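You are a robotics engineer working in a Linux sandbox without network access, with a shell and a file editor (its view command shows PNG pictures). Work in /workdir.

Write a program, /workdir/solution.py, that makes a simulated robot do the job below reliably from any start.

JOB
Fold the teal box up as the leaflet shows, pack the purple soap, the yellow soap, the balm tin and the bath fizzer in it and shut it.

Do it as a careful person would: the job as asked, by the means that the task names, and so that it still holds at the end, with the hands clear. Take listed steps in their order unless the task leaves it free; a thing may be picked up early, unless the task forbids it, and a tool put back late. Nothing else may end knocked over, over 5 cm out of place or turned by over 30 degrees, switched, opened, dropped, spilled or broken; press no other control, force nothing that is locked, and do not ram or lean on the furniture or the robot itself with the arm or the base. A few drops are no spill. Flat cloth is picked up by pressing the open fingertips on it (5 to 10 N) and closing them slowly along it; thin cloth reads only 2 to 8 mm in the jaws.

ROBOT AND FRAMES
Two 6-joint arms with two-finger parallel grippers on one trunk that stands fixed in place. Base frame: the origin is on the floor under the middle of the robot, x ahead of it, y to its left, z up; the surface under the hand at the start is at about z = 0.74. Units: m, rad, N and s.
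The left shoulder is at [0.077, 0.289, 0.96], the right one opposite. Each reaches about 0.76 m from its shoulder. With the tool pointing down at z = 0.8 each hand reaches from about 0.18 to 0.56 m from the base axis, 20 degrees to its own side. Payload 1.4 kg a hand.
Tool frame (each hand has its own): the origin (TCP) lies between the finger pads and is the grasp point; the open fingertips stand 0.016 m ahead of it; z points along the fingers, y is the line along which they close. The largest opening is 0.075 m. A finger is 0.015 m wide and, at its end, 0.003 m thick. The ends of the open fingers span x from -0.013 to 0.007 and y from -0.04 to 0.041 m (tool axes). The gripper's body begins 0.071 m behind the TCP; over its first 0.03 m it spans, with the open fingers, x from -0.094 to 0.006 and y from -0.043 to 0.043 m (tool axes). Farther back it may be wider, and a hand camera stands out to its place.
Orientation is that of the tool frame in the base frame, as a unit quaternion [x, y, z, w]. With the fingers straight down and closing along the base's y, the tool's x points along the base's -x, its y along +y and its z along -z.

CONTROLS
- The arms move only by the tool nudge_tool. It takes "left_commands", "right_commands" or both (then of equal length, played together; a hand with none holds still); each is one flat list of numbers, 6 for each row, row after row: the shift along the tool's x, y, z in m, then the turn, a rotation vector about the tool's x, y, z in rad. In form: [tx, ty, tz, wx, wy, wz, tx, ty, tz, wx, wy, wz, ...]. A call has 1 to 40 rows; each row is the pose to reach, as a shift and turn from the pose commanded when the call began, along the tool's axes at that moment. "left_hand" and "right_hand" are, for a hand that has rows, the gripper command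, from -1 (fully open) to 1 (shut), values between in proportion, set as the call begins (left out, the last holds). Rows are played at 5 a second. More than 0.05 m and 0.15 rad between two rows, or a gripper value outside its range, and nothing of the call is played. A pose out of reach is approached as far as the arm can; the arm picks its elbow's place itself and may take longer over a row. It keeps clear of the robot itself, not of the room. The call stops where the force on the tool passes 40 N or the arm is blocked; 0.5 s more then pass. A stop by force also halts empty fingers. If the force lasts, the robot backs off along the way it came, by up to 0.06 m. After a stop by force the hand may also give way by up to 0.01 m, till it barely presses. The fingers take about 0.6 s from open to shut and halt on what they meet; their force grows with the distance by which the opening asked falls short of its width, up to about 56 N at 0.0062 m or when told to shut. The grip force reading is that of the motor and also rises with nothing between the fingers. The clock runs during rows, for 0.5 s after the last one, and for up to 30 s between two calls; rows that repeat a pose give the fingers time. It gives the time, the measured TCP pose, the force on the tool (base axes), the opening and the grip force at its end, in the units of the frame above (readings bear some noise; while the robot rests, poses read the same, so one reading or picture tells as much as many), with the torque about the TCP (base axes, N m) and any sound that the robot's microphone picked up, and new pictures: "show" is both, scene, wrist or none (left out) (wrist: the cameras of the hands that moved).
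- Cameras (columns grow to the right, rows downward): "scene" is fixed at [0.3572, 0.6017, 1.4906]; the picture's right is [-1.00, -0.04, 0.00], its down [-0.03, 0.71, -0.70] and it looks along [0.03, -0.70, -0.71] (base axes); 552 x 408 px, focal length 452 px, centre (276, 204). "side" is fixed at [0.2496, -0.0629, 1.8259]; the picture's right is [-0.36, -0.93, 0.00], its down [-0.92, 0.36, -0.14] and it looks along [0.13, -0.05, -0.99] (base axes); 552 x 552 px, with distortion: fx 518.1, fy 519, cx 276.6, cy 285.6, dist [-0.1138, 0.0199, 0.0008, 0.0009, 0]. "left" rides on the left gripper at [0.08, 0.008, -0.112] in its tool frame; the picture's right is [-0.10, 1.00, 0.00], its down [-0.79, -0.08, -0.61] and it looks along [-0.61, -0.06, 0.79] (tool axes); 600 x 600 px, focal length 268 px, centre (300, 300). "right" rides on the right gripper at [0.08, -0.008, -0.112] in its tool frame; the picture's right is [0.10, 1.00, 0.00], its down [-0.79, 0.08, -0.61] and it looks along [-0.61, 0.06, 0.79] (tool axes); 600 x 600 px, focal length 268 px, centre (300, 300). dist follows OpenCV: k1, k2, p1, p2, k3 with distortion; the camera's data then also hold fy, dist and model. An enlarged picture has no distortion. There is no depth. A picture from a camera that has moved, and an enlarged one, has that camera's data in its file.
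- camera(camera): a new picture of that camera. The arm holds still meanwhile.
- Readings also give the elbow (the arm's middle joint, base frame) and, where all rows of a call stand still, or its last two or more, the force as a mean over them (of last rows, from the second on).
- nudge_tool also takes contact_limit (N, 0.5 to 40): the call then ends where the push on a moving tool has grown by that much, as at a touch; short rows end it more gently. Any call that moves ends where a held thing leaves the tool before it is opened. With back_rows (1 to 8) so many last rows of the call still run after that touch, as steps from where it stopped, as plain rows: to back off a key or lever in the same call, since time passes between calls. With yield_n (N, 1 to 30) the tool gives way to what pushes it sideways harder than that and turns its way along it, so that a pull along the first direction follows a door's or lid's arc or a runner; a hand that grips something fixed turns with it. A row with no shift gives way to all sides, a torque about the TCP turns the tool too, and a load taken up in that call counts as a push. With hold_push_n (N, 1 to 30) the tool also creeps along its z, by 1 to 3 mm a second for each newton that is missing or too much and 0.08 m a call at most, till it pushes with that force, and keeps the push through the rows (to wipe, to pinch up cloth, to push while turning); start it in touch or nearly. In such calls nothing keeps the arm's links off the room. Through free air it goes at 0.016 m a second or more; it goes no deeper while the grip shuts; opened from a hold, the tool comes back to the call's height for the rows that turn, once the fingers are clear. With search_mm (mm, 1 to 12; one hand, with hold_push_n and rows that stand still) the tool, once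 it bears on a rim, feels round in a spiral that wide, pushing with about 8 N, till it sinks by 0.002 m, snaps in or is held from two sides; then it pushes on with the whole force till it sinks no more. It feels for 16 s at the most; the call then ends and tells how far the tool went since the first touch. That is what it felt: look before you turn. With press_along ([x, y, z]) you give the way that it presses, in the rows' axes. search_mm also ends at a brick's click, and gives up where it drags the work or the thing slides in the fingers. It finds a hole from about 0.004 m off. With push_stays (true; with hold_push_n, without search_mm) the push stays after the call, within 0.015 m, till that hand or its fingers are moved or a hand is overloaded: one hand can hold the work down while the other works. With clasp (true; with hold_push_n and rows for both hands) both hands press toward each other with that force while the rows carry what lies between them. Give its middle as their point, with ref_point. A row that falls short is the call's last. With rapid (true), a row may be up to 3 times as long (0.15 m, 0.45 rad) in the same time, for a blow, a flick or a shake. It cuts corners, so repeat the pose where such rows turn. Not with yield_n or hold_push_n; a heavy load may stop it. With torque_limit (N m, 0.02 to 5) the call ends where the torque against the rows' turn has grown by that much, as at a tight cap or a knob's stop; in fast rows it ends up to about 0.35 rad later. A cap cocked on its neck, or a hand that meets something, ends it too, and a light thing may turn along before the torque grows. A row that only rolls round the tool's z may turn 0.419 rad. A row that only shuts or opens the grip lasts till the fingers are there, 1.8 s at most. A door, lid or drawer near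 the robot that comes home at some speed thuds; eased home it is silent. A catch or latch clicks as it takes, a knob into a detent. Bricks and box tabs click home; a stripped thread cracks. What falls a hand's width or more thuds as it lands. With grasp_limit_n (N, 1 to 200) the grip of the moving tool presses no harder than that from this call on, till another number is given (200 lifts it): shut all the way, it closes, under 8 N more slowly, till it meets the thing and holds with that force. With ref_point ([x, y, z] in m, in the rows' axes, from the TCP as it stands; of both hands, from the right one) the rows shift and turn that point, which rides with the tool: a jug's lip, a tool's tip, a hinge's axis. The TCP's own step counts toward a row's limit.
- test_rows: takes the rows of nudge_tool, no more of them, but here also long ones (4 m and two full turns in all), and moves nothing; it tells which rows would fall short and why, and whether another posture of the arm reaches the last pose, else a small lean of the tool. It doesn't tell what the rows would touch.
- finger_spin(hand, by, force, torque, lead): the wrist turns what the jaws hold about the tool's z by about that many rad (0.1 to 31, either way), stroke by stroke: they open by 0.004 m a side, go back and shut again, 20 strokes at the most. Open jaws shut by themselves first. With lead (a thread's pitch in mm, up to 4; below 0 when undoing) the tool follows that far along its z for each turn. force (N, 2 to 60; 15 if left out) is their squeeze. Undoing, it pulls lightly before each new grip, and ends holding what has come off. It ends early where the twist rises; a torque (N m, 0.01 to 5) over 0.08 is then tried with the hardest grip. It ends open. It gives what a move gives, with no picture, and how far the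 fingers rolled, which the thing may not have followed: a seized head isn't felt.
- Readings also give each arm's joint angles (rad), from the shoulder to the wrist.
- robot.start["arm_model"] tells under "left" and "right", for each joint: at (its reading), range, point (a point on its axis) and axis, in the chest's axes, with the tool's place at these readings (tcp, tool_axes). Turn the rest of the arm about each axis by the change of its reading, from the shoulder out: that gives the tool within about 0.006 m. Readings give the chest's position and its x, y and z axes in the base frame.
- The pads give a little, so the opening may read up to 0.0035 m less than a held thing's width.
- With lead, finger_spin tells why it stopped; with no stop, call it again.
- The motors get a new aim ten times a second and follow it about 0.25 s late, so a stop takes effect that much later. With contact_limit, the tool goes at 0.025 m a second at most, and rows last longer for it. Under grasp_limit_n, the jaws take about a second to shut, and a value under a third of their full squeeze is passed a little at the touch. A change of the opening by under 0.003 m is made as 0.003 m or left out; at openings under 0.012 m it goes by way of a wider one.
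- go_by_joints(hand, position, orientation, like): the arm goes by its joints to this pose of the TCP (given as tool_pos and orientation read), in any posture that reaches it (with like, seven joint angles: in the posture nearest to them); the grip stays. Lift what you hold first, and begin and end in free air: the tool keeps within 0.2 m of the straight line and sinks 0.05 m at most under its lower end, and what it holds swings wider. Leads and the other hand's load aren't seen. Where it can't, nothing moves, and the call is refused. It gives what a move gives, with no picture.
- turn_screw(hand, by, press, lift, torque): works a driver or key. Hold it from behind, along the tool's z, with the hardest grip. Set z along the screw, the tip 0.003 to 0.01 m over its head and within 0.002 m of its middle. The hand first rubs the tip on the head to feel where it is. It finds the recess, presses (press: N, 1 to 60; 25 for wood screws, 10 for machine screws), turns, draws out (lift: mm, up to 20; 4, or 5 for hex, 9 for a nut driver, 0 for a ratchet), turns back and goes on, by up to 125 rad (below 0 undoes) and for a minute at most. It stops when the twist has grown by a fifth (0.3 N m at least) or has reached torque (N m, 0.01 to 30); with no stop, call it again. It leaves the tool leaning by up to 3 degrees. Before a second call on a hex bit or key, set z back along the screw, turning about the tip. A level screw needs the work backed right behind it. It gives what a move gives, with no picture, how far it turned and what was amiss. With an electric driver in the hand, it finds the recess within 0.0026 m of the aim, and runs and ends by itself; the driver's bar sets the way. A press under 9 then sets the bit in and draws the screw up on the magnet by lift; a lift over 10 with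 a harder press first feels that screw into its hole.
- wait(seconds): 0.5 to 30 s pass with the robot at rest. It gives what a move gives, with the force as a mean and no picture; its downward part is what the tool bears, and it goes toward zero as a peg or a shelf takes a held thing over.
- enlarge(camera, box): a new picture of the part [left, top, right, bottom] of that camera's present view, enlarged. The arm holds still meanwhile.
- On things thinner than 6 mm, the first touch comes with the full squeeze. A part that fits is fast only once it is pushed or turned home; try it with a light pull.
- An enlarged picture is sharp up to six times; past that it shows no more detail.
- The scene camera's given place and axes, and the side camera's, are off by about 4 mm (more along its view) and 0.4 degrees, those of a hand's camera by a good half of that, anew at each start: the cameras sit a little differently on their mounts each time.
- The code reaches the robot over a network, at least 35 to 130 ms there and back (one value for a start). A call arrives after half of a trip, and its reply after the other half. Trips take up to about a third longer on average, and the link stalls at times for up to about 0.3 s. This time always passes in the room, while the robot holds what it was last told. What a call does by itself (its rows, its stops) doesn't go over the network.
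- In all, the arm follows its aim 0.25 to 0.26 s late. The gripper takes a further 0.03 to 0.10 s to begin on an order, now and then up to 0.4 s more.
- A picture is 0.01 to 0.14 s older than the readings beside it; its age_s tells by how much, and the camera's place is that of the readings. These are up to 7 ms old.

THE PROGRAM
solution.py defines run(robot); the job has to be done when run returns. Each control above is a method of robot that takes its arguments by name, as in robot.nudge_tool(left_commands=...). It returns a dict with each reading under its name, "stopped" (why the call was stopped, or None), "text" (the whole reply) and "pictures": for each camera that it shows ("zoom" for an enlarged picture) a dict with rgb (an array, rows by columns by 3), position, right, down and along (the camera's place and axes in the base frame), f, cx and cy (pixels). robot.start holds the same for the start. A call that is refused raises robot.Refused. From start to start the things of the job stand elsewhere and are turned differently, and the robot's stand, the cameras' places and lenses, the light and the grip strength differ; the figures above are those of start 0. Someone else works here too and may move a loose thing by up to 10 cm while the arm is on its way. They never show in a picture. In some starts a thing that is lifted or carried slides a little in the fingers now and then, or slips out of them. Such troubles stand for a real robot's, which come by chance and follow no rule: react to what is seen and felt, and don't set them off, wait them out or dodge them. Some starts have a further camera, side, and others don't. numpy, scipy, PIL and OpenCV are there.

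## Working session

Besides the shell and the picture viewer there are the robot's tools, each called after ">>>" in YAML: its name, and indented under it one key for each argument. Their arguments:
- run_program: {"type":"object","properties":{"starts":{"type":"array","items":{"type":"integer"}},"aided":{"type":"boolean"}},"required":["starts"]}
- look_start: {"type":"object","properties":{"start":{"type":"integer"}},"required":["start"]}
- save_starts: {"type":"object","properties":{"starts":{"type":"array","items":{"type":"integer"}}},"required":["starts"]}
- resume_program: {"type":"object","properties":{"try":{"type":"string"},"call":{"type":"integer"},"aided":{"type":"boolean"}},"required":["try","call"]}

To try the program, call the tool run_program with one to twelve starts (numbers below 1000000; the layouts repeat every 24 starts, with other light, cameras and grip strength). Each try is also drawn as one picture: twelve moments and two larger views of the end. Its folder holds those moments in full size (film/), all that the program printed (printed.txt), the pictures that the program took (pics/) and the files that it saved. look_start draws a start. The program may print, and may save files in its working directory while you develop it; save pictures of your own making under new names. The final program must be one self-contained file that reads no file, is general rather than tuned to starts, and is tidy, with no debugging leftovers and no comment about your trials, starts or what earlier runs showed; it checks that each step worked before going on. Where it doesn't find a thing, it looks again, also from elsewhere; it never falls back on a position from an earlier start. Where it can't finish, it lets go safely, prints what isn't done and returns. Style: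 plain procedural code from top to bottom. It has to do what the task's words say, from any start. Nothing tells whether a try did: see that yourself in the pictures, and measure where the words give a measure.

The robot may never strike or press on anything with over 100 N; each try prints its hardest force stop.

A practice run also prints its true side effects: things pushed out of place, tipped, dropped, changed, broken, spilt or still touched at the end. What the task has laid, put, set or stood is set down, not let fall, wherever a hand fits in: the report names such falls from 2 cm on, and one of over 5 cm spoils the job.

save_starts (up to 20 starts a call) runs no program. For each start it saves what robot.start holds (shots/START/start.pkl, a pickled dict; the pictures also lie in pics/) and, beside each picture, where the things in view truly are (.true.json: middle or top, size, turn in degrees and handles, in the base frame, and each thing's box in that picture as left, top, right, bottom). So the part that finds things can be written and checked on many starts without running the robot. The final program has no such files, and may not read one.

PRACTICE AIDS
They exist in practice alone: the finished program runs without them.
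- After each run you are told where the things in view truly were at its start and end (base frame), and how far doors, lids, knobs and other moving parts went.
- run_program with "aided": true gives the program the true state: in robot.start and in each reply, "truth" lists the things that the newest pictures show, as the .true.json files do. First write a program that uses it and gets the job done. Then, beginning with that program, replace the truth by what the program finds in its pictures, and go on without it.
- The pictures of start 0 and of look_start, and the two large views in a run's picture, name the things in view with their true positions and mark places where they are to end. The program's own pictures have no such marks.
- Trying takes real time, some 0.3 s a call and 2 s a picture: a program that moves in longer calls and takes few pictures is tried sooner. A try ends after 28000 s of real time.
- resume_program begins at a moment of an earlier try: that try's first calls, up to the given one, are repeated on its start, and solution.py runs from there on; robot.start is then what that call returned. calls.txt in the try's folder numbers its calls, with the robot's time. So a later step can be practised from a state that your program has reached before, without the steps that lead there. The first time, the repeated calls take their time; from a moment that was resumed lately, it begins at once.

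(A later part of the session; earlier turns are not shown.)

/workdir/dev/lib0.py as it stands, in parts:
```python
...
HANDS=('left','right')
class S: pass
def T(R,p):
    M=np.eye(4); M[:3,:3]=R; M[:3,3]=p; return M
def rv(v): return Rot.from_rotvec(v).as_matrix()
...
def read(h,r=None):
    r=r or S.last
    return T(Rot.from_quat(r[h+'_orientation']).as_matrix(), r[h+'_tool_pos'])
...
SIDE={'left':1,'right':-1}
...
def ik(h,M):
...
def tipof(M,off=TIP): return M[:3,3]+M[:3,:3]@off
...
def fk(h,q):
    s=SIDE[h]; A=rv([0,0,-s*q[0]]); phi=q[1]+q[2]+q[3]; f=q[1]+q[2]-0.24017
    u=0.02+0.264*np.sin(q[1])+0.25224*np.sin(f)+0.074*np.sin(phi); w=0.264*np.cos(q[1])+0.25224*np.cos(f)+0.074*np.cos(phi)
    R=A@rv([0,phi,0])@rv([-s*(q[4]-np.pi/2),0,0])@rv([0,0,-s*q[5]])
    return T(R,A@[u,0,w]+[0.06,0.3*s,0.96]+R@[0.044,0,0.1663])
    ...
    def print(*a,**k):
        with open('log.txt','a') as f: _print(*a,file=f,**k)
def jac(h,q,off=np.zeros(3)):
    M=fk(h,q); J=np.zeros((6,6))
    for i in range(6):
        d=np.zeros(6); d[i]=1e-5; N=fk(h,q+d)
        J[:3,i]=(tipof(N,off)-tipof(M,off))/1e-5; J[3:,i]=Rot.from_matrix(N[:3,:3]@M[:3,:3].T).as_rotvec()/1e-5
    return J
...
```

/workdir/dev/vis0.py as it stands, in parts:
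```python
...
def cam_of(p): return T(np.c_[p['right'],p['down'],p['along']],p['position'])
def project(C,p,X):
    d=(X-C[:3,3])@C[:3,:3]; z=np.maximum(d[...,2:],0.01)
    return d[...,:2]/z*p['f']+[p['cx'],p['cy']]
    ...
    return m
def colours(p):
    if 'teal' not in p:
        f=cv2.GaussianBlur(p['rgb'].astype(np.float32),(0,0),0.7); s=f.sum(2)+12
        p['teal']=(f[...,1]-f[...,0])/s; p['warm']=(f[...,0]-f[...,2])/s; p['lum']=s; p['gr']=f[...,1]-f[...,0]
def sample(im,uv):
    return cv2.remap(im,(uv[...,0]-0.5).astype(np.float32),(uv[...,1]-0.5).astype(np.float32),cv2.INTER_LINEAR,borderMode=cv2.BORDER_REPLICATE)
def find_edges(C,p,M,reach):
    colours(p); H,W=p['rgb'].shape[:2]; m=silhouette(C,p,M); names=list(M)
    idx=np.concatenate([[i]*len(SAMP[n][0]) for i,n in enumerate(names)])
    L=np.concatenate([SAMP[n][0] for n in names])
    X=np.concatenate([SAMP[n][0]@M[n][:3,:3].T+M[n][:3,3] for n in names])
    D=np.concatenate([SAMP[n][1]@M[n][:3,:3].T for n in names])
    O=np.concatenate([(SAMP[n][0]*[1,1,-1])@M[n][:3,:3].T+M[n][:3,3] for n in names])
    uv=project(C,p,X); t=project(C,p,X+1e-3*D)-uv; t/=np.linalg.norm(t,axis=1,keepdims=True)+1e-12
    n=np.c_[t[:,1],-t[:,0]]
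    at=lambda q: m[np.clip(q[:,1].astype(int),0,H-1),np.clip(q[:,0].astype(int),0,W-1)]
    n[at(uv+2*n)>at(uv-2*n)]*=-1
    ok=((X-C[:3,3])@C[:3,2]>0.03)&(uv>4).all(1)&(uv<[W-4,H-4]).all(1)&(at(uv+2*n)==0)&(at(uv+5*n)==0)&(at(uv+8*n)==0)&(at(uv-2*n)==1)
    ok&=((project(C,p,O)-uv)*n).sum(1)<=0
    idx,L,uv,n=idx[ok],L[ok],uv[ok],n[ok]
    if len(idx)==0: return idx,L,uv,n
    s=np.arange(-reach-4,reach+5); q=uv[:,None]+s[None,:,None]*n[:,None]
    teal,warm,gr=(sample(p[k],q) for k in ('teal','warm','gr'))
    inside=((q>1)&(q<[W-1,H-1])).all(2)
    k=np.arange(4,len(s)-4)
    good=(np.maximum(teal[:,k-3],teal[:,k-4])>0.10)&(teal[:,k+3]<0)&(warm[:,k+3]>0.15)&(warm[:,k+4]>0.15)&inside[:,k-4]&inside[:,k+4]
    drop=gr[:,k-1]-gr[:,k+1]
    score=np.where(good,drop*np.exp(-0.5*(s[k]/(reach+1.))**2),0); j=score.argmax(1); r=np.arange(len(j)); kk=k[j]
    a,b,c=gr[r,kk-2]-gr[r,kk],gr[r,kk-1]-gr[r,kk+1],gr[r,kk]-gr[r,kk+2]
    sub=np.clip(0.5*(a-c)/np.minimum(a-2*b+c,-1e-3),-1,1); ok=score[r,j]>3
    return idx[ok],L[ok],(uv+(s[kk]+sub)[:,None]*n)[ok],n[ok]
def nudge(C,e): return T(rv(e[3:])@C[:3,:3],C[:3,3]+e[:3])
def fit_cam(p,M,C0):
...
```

```bash
cd /workdir/dev; python3 - <<'EOF'
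s=open('vis0.py').read()
a=s.index("def colours"); b=s.index("def sample(im")
s=s[:a]+'''def colours(p):
    if 'teal' in p: return
    f=cv2.GaussianBlur(p['rgb'].astype(np.float32),(0,0),0.7); s=f.sum(2)+12
    card=((f[...,1]-f[...,0])/s>0.12)&((f[...,2]-f[...,0])/s>0.08)
    if card.sum()>1500:
        c=np.median(f[card],0); f=f*(np.array([40,80,74])/c*c[1]/80).astype(np.float32); s=f.sum(2)+12
    p['teal']=np.minimum(f[...,1]-f[...,0],1.3*(f[...,2]-f[...,0]))/s; p['warm']=(f[...,0]-f[...,2])/s; p['lum']=s; p['red']=f[...,0].copy()
    p['clear']=((p['teal']<0.03)&(((p['warm']>0.125)&(s>100))|(s>250))).astype(np.float32)
'''+s[b:]
a=s.index("    s=np.arange(-reach-4"); b=s.index("def nudge")
s=s[:a]+'''    s=np.arange(-reach-9,reach+5); q=uv[:,None]+s[None,:,None]*n[:,None]
    teal,clear,red=(sample(p[k],q) for k in ('teal','clear','red'))
    inside=((q>1)&(q<[W-1,H-1])).all(2)
    k=np.arange(9,len(s)-4)
    good=(np.max([teal[:,k-d] for d in (2,3,5,7,9)],0)>0.10)&(clear[:,k-3]<0.5)&(clear[:,k+3]>0.5)&(clear[:,k+4]>0.5)&inside[:,k-4]&inside[:,k+4]
    rise=red[:,k+1]-red[:,k-1]
    score=np.where(good,rise*np.exp(-0.5*(s[k]/(reach+1.))**2),0); j=score.argmax(1); r=np.arange(len(j)); kk=k[j]
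    a,b,c=red[r,kk]-red[r,kk-2],red[r,kk+1]-red[r,kk-1],red[r,kk+2]-red[r,kk]
    sub=np.clip(0.5*(a-c)/np.minimum(a-2*b+c,-1e-3),-1,1); ok=score[r,j]>5
    return idx[ok],L[ok],(uv+(s[kk]+sub)[:,None]*n)[ok],n[ok]
'''+s[b:]
open('vis0.py','w').write(s)
EOF
python3 t1.py | awk 'NR>1 && NR<37' | cut -c1-100 | awk 'NR%3==0'
cat > t3.py <<'EOF'
exec(open('lib0.py').read()); exec(open('vis0.py').read())
out=pickle.load(open('cal.pkl','rb'))
def axes(h,q):
    J=jac(h,q); return J
def model(h,o,x,g):
    # x: 6 joint offsets, 6 camera mount ; g: flex
    q=o['q']; dq=x[:6]+g[:6]*grav(h,q)
    Cm=np.linalg.inv(o['tool'])@o['C0']
    A=fk(h,q+dq)@np.linalg.inv(fk(h,q))@o['tool']@T(rv(x[9:12]),x[6:9])@Cm
    return np.r_[A[:3,3]-o['C0'][:3,3],Rot.from_matrix(A[:3,:3]@o['C0'][:3,:3].T).as_rotvec()]
def grav(h,q):
    J=jac(h,q,np.array([-0.03,0,-0.1])); return -J[2]*10
from scipy.optimize import least_squares
for st in (0,3,5,8):
  for h in HANDS:
    O=[o for k,o in out.items() if k[:2]==(st,h) and o['n']>60 and o['rms']<0.4]
    Ws=[np.linalg.cholesky(np.linalg.inv(np.linalg.inv(o['H'])+np.diag([.001]*3+[.002]*3)**2)).T for o in O]
    def f(x): return np.concatenate([W@(model(h,o,x[:12],x[12:])-o['e']) for o,W in zip(O,Ws)]+[x[6:9]/.002,x[9:12]/.004,x[12:]/.005])
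    s=least_squares(f,np.zeros(18)); x=s.x
    R=[]
    for o in O:
        d=model(h,o,x[:12],x[12:]); A=nudge(o['C0'],d); B=nudge(o['C0'],o['e']); k=np.linalg.inv(o['C0'])@o['tool']
        R.append(np.r_[((B@k)[:3,3]-(A@k)[:3,3])*1000,np.degrees(o['e'][3:]-d[3:])])
    print(st,h[0],len(O),'off',np.degrees(x[:6]).round(1),'mount',(x[6:9]*1e3).round(1),'flex',np.degrees(x[12:]).round(2),'rms',np.std(R,0).round(1),np.round(np.median([o['rms'] for o in O]),2))
    if st==8 and h=='left':
        for o,r in zip(O,R): print(r.round(1), None if o['cmd'] is None else np.degrees(ik(h,o['cmd'])[0]-o['q']).round(1))
EOF
python3 t3.py
```

```text
l 1 228 0.12 tcp [0.2 5.2 0.6] rot [ 1.9  1.4 -1.3] sd [0.7 0.7 0.6]
l 4 141 0.14 tcp [-2.1  2.2 -1.8] rot [ 1.8  1.9 -1.4] sd [0.4 0.7 0.3]
l 7 199 0.11 tcp [ 1.2  2.3 -0.5] rot [ 1.2  1.2 -1.6] sd [0.4 0.5 0.3]
l 10 202 0.11 tcp [ 0.5 -0.3 -1. ] rot [ 0.9  0.7 -1.1] sd [0.3 0.2 0.2]
l 13 124 0.12 tcp [ 3.1  7.7 -1.4] rot [ 0.9  1.2 -1.3] sd [0.5 0.8 0.7]
l 16 226 0.12 tcp [ 1.4  3.9 -0.3] rot [ 1.7  1.3 -1.2] sd [0.7 0.6 0.6]
r 2 216 0.11 tcp [-2.3 -1.5  1.2] rot [ 0.1 -1.1  1.8] sd [0.5 0.4 0.3]
r 5 155 0.13 tcp [-1.5 -2.8  1.8] rot [ 0.2 -1.1  1.5] sd [0.6 0.4 0.8]
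r 8 190 0.12 tcp [ 1.2 -2.4  1.9] rot [ 0.4 -0.8  1.7] sd [0.4 0.3 0.7]
r 11 261 0.12 tcp [ 1.5 -4.7  0. ] rot [-0.1 -1.9  1.2] sd [0.6 0.2 0.6]
r 14 161 0.11 tcp [-1.1  0.6  0.9] rot [ 0.7 -1.5  2. ] sd [0.4 0.5 0.5]
0 l 17 off [ 0.1  0.9 -1.5  0.9  0.6 -0.4] mount [-1.4 -0.3  3.5] flex [ 0.   -0.15  0.37  0.4  -0.33  0.16] rms [1.3 1.2 0.7 0.1 0.2 0.2] 0.13
0 r 17 off [-0.7  0.5 -0.1  0.8 -0.9  2.2] mount [-0.1 -0.2 -2.1] flex [-0.   -0.06 -0.12  0.92  0.17  0.1 ] rms [1.1 1.6 1.5 0.2 0.2 0.2] 0.12
3 l 17 off [-0.2  1.9 -1.9  2.5  0.5 -1.6] mount [ 0.4 -0.4  1.4] flex [ 0.   -0.19  0.02  0.76  0.08  0.14] rms [1.  2.2 1.5 0.3 0.2 0.2] 0.12
3 r 16 off [ 0.3 -0.5  0.5 -1.   0.4 -1.6] mount [ 3.3  0.5 -1.9] flex [-0.   -0.04  0.17  0.47  0.2   0.15] rms [1.6 1.  1.6 0.2 0.2 0.2] 0.12
5 l 17 off [-0.3  1.9 -1.4  1.5  0.5  0.3] mount [-0.6  3.1  2.7] flex [ 0.   -0.22  0.05  0.67  0.11  0.19] rms [2.1 2.  2.3 0.2 0.2 0.2] 0.12
5 r 17 off [ 1.3 -1.   0.1 -2.1  2.  -3. ] mount [-2.   0.8 -1.5] flex [-0.    0.06  0.45  0.01  0.02  0.25] rms [0.8 1.1 1.7 0.2 0.2 0.2] 0.09
8 l 17 off [-0.7  2.3 -2.2  3.1  0.3  2.3] mount [0.1 3.9 1.8] flex [-0.   -0.23 -0.02  0.81 -0.78  0.09] rms [1.3 2.6 1.2 0.2 0.2 0.3] 0.11
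[-0.2 -1.5 -1.1 -0.1 -0.3  0.1] None
[ 0.4  1.9 -1.3 -0.  -0.3  0. ] [ 0.3  0.4 -0.4  0.5  0.1  0.5]
[ 0.1  3.7 -0.5  0.2 -0.2  0.1] [ 0.4  0.4  0.3 -0.2  0.2  0.5]
[ 1.1 -1.7  0.7  0.1 -0.  -0.2] [-0.4  0.8 -0.8  0.5 -0.  -0.4]
[ 0.1 -4.2 -0.  -0.1  0.4 -0.3] [-0.3  0.8 -0.3 -0.7  0.4 -0.4]
[ 0.8  1.4  1.6  0.3 -0.   0.1] [ 0.1 -0.8  0.4  0.3 -0.3 -0.6]
[-0.3  3.7  0.4 -0.2  0.   0.2] [ 0.4 -0.7  0.6 -0.5 -0.  -0.5]
[ 0.8 -2.   1.1 -0.3 -0.  -0.2] [-0.2  0.9 -1.   0.7 -0.1 -0.3]
[ 0.2  6.6  0.5  0.1 -0.2  0. ] [ 0.4 -0.8  0.8 -0.4  0.1  0.5]
[ 3.8 -0.5 -0.6 -0.3  0.2 -0.4] [-0.3  0.6 -0.7 -0.  -0.4  0.7]
[ 3.9 -1.9  1.6  0.   0.5 -0.9] [-0.3  0.6  0.2 -0.1 -0.6 -0.8]
[-0.7  2.5 -0.4 -0.   0.3  0.2] [ 0.2 -0.7 -0.7  0.5  0.5 -1. ]
[-0.1  0.1 -2.7 -0.5 -0.  -0.3] [ 0.5 -0.5  0.2 -0.4  0.6  0.8]
[ 2.2  1.3  0.5 -0.1 -0.   0.1] [ 0.5  0.8 -0.6  0.4  0.4  0.5]
[ 0.6 -0.1  1.4  0.4 -0.1 -0.2] [-0.3  0.7 -0.4  0.4 -0.3 -0.5]
[0.7 1.2 0.1 0.1 0.1 0. ] [ 0.4 -0.8  0.6 -0.4  0.7  0.6]
[ 0.5  2.  -1.6  0.  -0.2  0.1] [ 0.3 -0.6 -0.9  0.8  0.4 -0.6]
8 r 17 off [ 0.8 -1.2  0.3 -3.   0.8 -1.7] mount [ 1.6  0.5 -3.9] flex [ 0.    0.    0.68 -0.2   0.05  0.4 ] rms [2.9 1.7 2.2 0.4 0.3 0.3] 0.13
```

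```bash
cd /workdir/dev; cat > t4.py <<'EOF'
exec(open('lib0.py').read()); exec(open('vis0.py').read())
out=pickle.load(open('cal.pkl','rb'))
from scipy.optimize import least_squares
def grav(h,q): return -jac(h,q,np.array([-0.03,0,-0.1]))[2]*10
for (st,h,i),o in out.items():
    o['g']=grav(h,o['q']); o['lag']=np.zeros(6) if o['cmd'] is None else ik(h,o['cmd'])[0]-ik(h,o['tool'])[0]
    o['dq']=o['q']-out[st,h,max(0,i-1)]['q']
    k=np.linalg.inv(o['C0'])@o['tool']; o['J']=jac(h,o['q'],np.linalg.inv(k)[:3,3])
    R=o['tool'][:3,:3]; o['Jm']=np.block([[R,np.zeros((3,3))],[np.zeros((3,3)),R]])
def run(feats,show=False):
  tot=[]
  for st in (0,3,5,8):
    for h in HANDS:
        O=[o for k,o in out.items() if k[:2]==(st,h) and o['n']>60 and o['rms']<0.4 and k[2]>0]
        A=[];b=[];F=[]
        for o in O:
            W=np.linalg.cholesky(np.linalg.inv(np.linalg.inv(o['H'])+np.diag([.0007]*3+[.0015]*3)**2)).T
            f=np.hstack([o['J'],o['Jm']]+[o['J']*ft(o) for ft,_ in feats]); A.append(W@f); b.append(W@o['e']); F.append(f)
        pri=np.r_[[.03]*6,[.002]*3,[.004]*3,np.repeat([s for _,s in feats],6)]
        x=np.linalg.lstsq(np.vstack(A+[np.diag(1/pri)]),np.concatenate(b+[np.zeros(len(pri))]),rcond=None)[0]
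        R=[]
        for o,f in zip(O,F):
            d=o['e']-f@x; R.append(np.r_[(d[:3]+np.cross(d[3:],o['tool'][:3,3]-o['C0'][:3,3]))*1e3,np.degrees(d[3:])])
        tot.append(np.std(R,0))
        if show: print(st,h[0],np.degrees(x[:6]).round(1),(x[6:9]*1e3).round(1),'|',np.degrees(x[12:]).round(2),np.std(R,0).round(1))
  print(np.mean(tot,0).round(2))
G=(lambda o:o['g'],.005); B=(lambda o:np.clip(o['dq']/0.01,-1,1),.005); Lg=(lambda o:np.clip(o['lag']/0.005,-1,1),.005); Q=(lambda o:o['q']-[.4,.5,1.8,.9,1.5,0],.01)
for f in ([],[G],[B],[Lg],[G,B],[G,Lg],[G,Q],[G,B,Q]): run(f)
run([G,B],True)
EOF
python3 t4.py
```

```text
[1.78 1.69 1.63 0.27 0.27 0.23]
[1.52 1.64 1.57 0.26 0.21 0.22]
[1.67 1.19 1.51 0.27 0.24 0.15]
[1.67 1.22 1.54 0.26 0.24 0.15]
[1.45 1.23 1.55 0.26 0.2  0.15]
[1.48 1.25 1.55 0.26 0.21 0.15]
[1.46 1.46 1.47 0.26 0.22 0.21]
[1.38 1.15 1.44 0.26 0.2  0.15]
0 l [ 0.   0.8 -1.6  0.8  0.6 -0.5] [-1.7 -0.2  3.3] | [ 0.   -0.14  0.48  0.14 -0.3   0.09 -0.17 -0.01 -0.01 -0.09 -0.06 -0.11] [1.4 0.7 0.8 0.1 0.1 0.1]
0 r [-0.8  0.3 -0.   0.7 -0.9  2.1] [-0.9 -0.1 -2.7] | [-0.   -0.   -0.13  0.7   0.06 -0.01 -0.2  -0.05 -0.03 -0.12 -0.12 -0.1 ] [1.  1.  1.4 0.3 0.1 0.1]
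3 l [-0.2  1.6 -1.8  2.5  0.5 -1.6] [ 0.1 -0.9  1.1] | [-0.   -0.09 -0.02  0.55 -0.06 -0.02 -0.22 -0.08  0.   -0.1  -0.11 -0.08] [0.9 1.4 1.4 0.3 0.2 0.1]
3 r [ 0.2 -0.9  0.6 -1.1  0.4 -1.6] [ 3.4  0.3 -1.8] | [-0.    0.07  0.13  0.29  0.26  0.14 -0.14 -0.05  0.   -0.08 -0.07 -0.06] [1.5 0.8 1.7 0.2 0.1 0.1]
5 l [-0.3  1.5 -1.   1.3  0.4  0.2] [-0.7  2.5  2.5] | [ 0.   -0.12 -0.05  0.57  0.03 -0.05 -0.25 -0.09 -0.03 -0.08 -0.04 -0.12] [1.9 1.3 2.2 0.3 0.2 0.1]
5 r [ 1.3 -1.   0.1 -2.3  2.  -2.9] [-2.3  1.4 -1.7] | [-0.    0.07  0.51 -0.16  0.09  0.31 -0.11 -0.   -0.01 -0.04  0.01 -0.07] [0.5 1.2 1.7 0.3 0.2 0.2]
8 l [-0.8  2.4 -2.5  3.2  0.4  2.1] [0.2 4.4 1.8] | [-0.   -0.24  0.11  0.56 -0.89 -0.11 -0.24 -0.01  0.02 -0.06 -0.13 -0.1 ] [1.6 1.6 1.  0.2 0.2 0.2]
8 r [ 0.7 -1.  -0.1 -3.1  0.8 -1.7] [ 1.2  0.8 -4.4] | [ 0.   -0.03  0.89 -0.57  0.1   0.5  -0.13  0.05  0.02 -0.03 -0.   -0.06] [2.8 1.8 2.2 0.4 0.3 0.2]
[1.45 1.23 1.55 0.26 0.2  0.15]
```

```bash
cd /workdir/dev; cat > t5.py <<'EOF'
exec(open('t4.py').read().split('def run')[0])
def links(h,q):
    s=SIDE[h]; A=rv([0,0,-s*q[0]]); phi=q[1]+q[2]+q[3]; f=q[1]+q[2]-0.24017
    V=[A@[np.sin(a),0,np.cos(a)] for a in (q[1],f,phi)]+[A@[0,1,0],A@[1,0,0]]
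    return np.vstack([np.array(V).T,np.zeros((3,5))])
def run(feats,show=False):
  tot=[]
  for st in (0,3,5,8):
    for h in HANDS:
        O=[o for k,o in out.items() if k[:2]==(st,h) and o['n']>60 and o['rms']<0.4 and k[2]>0]
        A=[];b=[];F=[]
        for o in O:
            W=np.linalg.cholesky(np.linalg.inv(np.linalg.inv(o['H'])+np.diag([.0007]*3+[.0015]*3)**2)).T
            fs=[o['J'],o['Jm']]+[ft(h,o) for ft,_ in feats]; f=np.hstack(fs)
            A.append(W@f); b.append(W@(o['e']+o['J']@(np.clip(o['dq']/0.01,-1,1)*np.radians([.18,.05,0,.08,.08,.09])))); F.append(f)
        pri=np.concatenate([[.03]*6,[.002]*3,[.004]*3]+[[s]*g.shape[1] for (_,s),g in zip(feats,fs[2:])])
        x=np.linalg.lstsq(np.vstack(A+[np.diag(1/pri)]),np.concatenate(b+[np.zeros(len(pri))]),rcond=None)[0]
        R=[]
        for o,f in zip(O,F):
            d=o['e']+o['J']@(np.clip(o['dq']/0.01,-1,1)*np.radians([.18,.05,0,.08,.08,.09]))-f@x; R.append(np.r_[(d[:3]+np.cross(d[3:],o['tool'][:3,3]-o['C0'][:3,3]))*1e3,np.degrees(d[3:])])
        tot.append(np.std(R,0))
        if show: print(st,h[0],np.degrees(x[:6]).round(1),(x[6:9]*1e3).round(1),'|',(1000*x[12:]).round(1),np.std(R,0).round(1))
  print(np.mean(tot,0).round(2))
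G=(lambda h,o:o['J']*o['g'],.005); Wd=(lambda h,o:np.eye(6)[:,:3],.005); Wr=(lambda h,o:np.vstack([np.cross(np.eye(3),o['C0'][:3,3]-[.06,.3*SIDE[h],.96]).T,np.eye(3)])[:,:2],.02); Lk=(lambda h,o:links(h,o['q']),.003)
Rm=(lambda h,o:np.vstack([np.cross(o['tool'][:3,:3].T,o['C0'][:3,3]-o['tool'][:3,3]).T,o['tool'][:3,:3]]),.03)
Rw=(lambda h,o:np.vstack([np.cross(o['tool'][:3,:3].T,o['C0'][:3,3]-tipof(o['tool'],np.array([-.044,0,-.1663]))).T,o['tool'][:3,:3]]),.03)
for f in ([],[Wd],[Wr],[Lk],[Rm],[Rw],[G,Wd],[G,Wr],[G,Lk],[G,Rm],[G,Rw],[Wd,Wr],[G,Wd,Wr],[G,Wd,Wr,Lk,Rm]): run(f)
run([Wd,Wr,Rm],True)
EOF
python3 t5.py
```

```text
[1.71 1.36 1.57 0.27 0.24 0.15]
[1.36 0.67 1.32 0.25 0.19 0.12]
[1.66 1.27 1.64 0.27 0.22 0.15]
[1.59 0.9  1.26 0.25 0.2  0.13]
[1.71 1.36 1.57 0.27 0.24 0.15]
[1.71 1.36 1.57 0.27 0.24 0.15]
[1.22 0.73 1.29 0.22 0.16 0.12]
[1.45 1.22 1.57 0.26 0.18 0.15]
[1.33 0.91 1.28 0.22 0.17 0.13]
[1.46 1.34 1.58 0.26 0.2  0.14]
[1.46 1.33 1.58 0.26 0.2  0.15]
[1.34 0.65 1.25 0.22 0.19 0.11]
[1.22 0.65 1.24 0.21 0.15 0.11]
[1.07 0.66 1.2  0.21 0.15 0.11]
0 l [ 0.   0.6 -1.   1.8  0.3 -0.2] [-1.8 -0.4  2. ] | [  0.5  -0.   -6.5   0.6 -15.7   1.6   0.7   5.4] [1.5 0.7 0.6 0.1 0.2 0.1]
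0 r [-0.2 -0.1  0.1  0.5 -1.1  1.8] [-0.2  1.1 -3.1] | [ 3.5 -3.8 -0.5 -3.   2.4 -1.   4.6 14. ] [1.2 0.5 1.3 0.2 0.2 0.1]
3 l [ 0.1 -0.1  0.2  1.6  0.3 -0.6] [ 0.5 -0.1 -1. ] | [ 7.7 -0.4 -1.4  2.5  0.3 -6.1  0.  12.7] [0.7 0.8 1.3 0.3 0.2 0.1]
3 r [ 0.1 -0.5  0.5 -1.   0.3 -0.9] [ 3.  -0.2 -2.5] | [ -1.7   0.6   0.2  -4.9   1.1  -3.1  -5.5 -13.5] [1.3 0.8 1.8 0.2 0.2 0.1]
5 l [ 0.2 -0.3  0.8  0.5  0.2 -0.1] [-0.6  1.9  1.5] | [  7.8   1.3  -0.    4.5   2.9  -2.8  -3.2 -13.7] [2.  0.6 2.  0.2 0.2 0.1]
5 r [ 0.2  0.9 -0.5 -1.4  2.  -2.3] [-2.9 -1.2 -2.1] | [ -8.8   6.3  -0.4   1.5 -11.9   2.6  -1.8 -29.3] [0.5 0.5 0.7 0.1 0.2 0.1]
8 l [ 0.1  1.  -1.3  3.7  0.   1.3] [ 0.3  0.9 -0. ] | [  8.1   4.8  -8.3  -5.7 -17.6   8.   -0.4 -30.2] [1.1 0.5 0.9 0.2 0.1 0.1]
8 r [ 0.3  0.9 -2.  -0.6  0.3 -1.1] [ 0.1 -0.1 -2.8] | [-11.7  -2.6  -6.1  -6.2 -13.6   3.1  -0.5 -17.9] [2.5 0.8 1.5 0.4 0.2 0.2]
[1.34 0.65 1.25 0.22 0.19 0.11]
```

```bash
cd /workdir/dev; cat > t6.py <<'EOF'
exec(open('lib0.py').read()); exec(open('vis0.py').read())
def finger_tips(pics):
    red=np.max([cv2.GaussianBlur(p['rgb'][...,0].astype(np.float32),(0,0),0.6)/p['rgb'][...,0].mean() for p in pics],0)
    return red
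ims=[]
for st in (0,3,5,8):
    D=pickle.load(open(f'/workdir/runs/017_start{st}/data.pkl','rb'))
    for h in HANDS:
        P=[r['pictures'][h] for r in D]
        for p in P: colours(p)
        m=np.mean([p['clear']+(p['teal']>0.1) for p in P],0)
        ims.append(np.hstack([cv2.resize(np.clip(m[245:295,a:a+50],0,1)*255,None,fx=3,fy=3,interpolation=cv2.INTER_NEAREST) for a in ((205,350) if h=='left' else (200,345))]))
        if st==0:
            p=P[0]; Cm=np.linalg.inv(read(h,D[0]))@cam_of(p); print(Cm, project(Cm,p,np.array([[.006,.039,.016],[.006,-.039,.016]])))
cv2.imwrite('/tmp/s.png',np.vstack([np.hstack(ims[i:i+4]) for i in (0,4)]))
EOF
python3 t6.py
```

```text
[[-0.0988 -0.7863 -0.61    0.0791]
 [ 0.9952 -0.0783 -0.0602  0.0066]
 [-0.0005 -0.613   0.7902 -0.1127]
 [ 0.      0.      0.      1.    ]] [[373.3103 255.5392]
 [231.2232 267.9431]]
[[ 0.0968 -0.7871 -0.6091  0.0801]
 [ 0.9953  0.0774  0.0581 -0.0078]
 [ 0.0015 -0.6118  0.7911 -0.1118]
 [ 0.      0.      0.      1.    ]] [[371.258  270.7101]
 [229.2456 258.5771]][ WARN:0@4.623] global loadsave.cpp:1063 imwrite_ Unsupported depth image for selected encoder is fallbacked to CV_8U.
```

View /tmp/s.png

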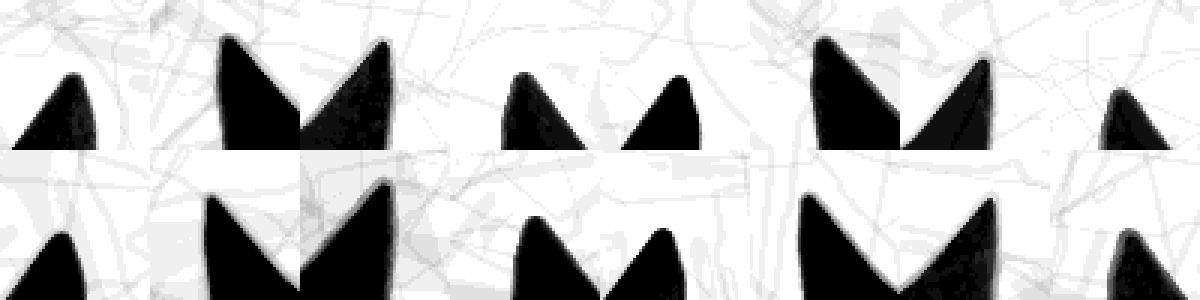

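```bash
cd /workdir/dev; cat > t6.py <<'EOF'
exec(open('lib0.py').read()); exec(open('vis0.py').read())
def finger_tips(P):
    dark=np.mean([p['clear']+(p['teal']>0.1) for p in P],0)<0.4
    Cm=P[0]['mount']; out=[]
    for u,v in project(Cm,P[0],np.array([[.006,.039,.016],[.006,-.039,.016]])).astype(int):
        rows,cols=np.nonzero(dark[v-15:v+25,u-15:u+15]); top=np.argsort(rows,kind='stable')
        w=np.clip(rows[top[30]]+1-rows,0,None); out.append([u-15+.5+np.average(cols,weights=w),v-15+.5+np.mean(rows[top[:30]])])
    d=np.c_[(np.array(out)-[P[0]['cx'],P[0]['cy']])/P[0]['f'],[1,1]]@Cm[:3,:3].T
    d/=d[:,2:]; d*=0.078/(d[0,1]-d[1,1])
    return Cm[:3,3]+d.mean(0),out
for st in (0,3,5,8):
    D=pickle.load(open(f'/workdir/runs/017_start{st}/data.pkl','rb'))
    for h in HANDS:
        P=[r['pictures'][h] for r in D]
        for p,r in zip(P,D): colours(p); p['mount']=np.linalg.inv(read(h,r))@cam_of(p)
        a,o=finger_tips(P); b,_=finger_tips(P[1:8]); print(st,h[0],(a*1e3).round(1),(b*1e3).round(1),np.round(o,1).ravel(),(P[0]['mount'][:3,3]*1e3).round(1),P[0]['f'])
EOF
python3 t6.py
```

```text
0 l [6.8 0.4 9.7] [6.8 0.3 9.8] [376.8 260.4 229.1 272.4] [  79.1    6.6 -112.7] 268.4
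0 r [ 5.  -1.  14.8] [ 5.1 -0.7 14.9] [369.8 272.  227.  262.3] [  80.1   -7.8 -111.8] 268.4
3 l [ 4.7  0.3 12.4] [ 4.8 -0.1 12.1] [375.3 260.6 231.2 272.9] [  79.     6.5 -112.8] 268.4
3 r [ 1.6 -0.8 13.8] [ 1.7 -0.8 13.7] [369.  277.4 227.1 268.1] [  79.7   -7.8 -111.6] 268.4
5 l [ 4.9 -2.5  9.6] [ 5.2 -2.5 10. ] [371.5 264.1 225.2 275.3] [  78.6    6.4 -113.1] 268.4
5 r [ 7.8 -0.2 12.5] [ 8.2 -0.2 13. ] [373.7 269.9 227.3 259.5] [  79.8   -8.  -111.8] 268.4
8 l [ 4.4 -1.9 11.6] [ 4.2 -2.2 12.1] [370.2 263.2 225.8 273.9] [  79.     6.9 -112.9] 268.4
8 r [ 3.9  0.7 13.9] [ 3.6  0.4 14.3] [371.9 274.4 229.2 264.7] [  80.1   -7.7 -111.8] 268.4
```

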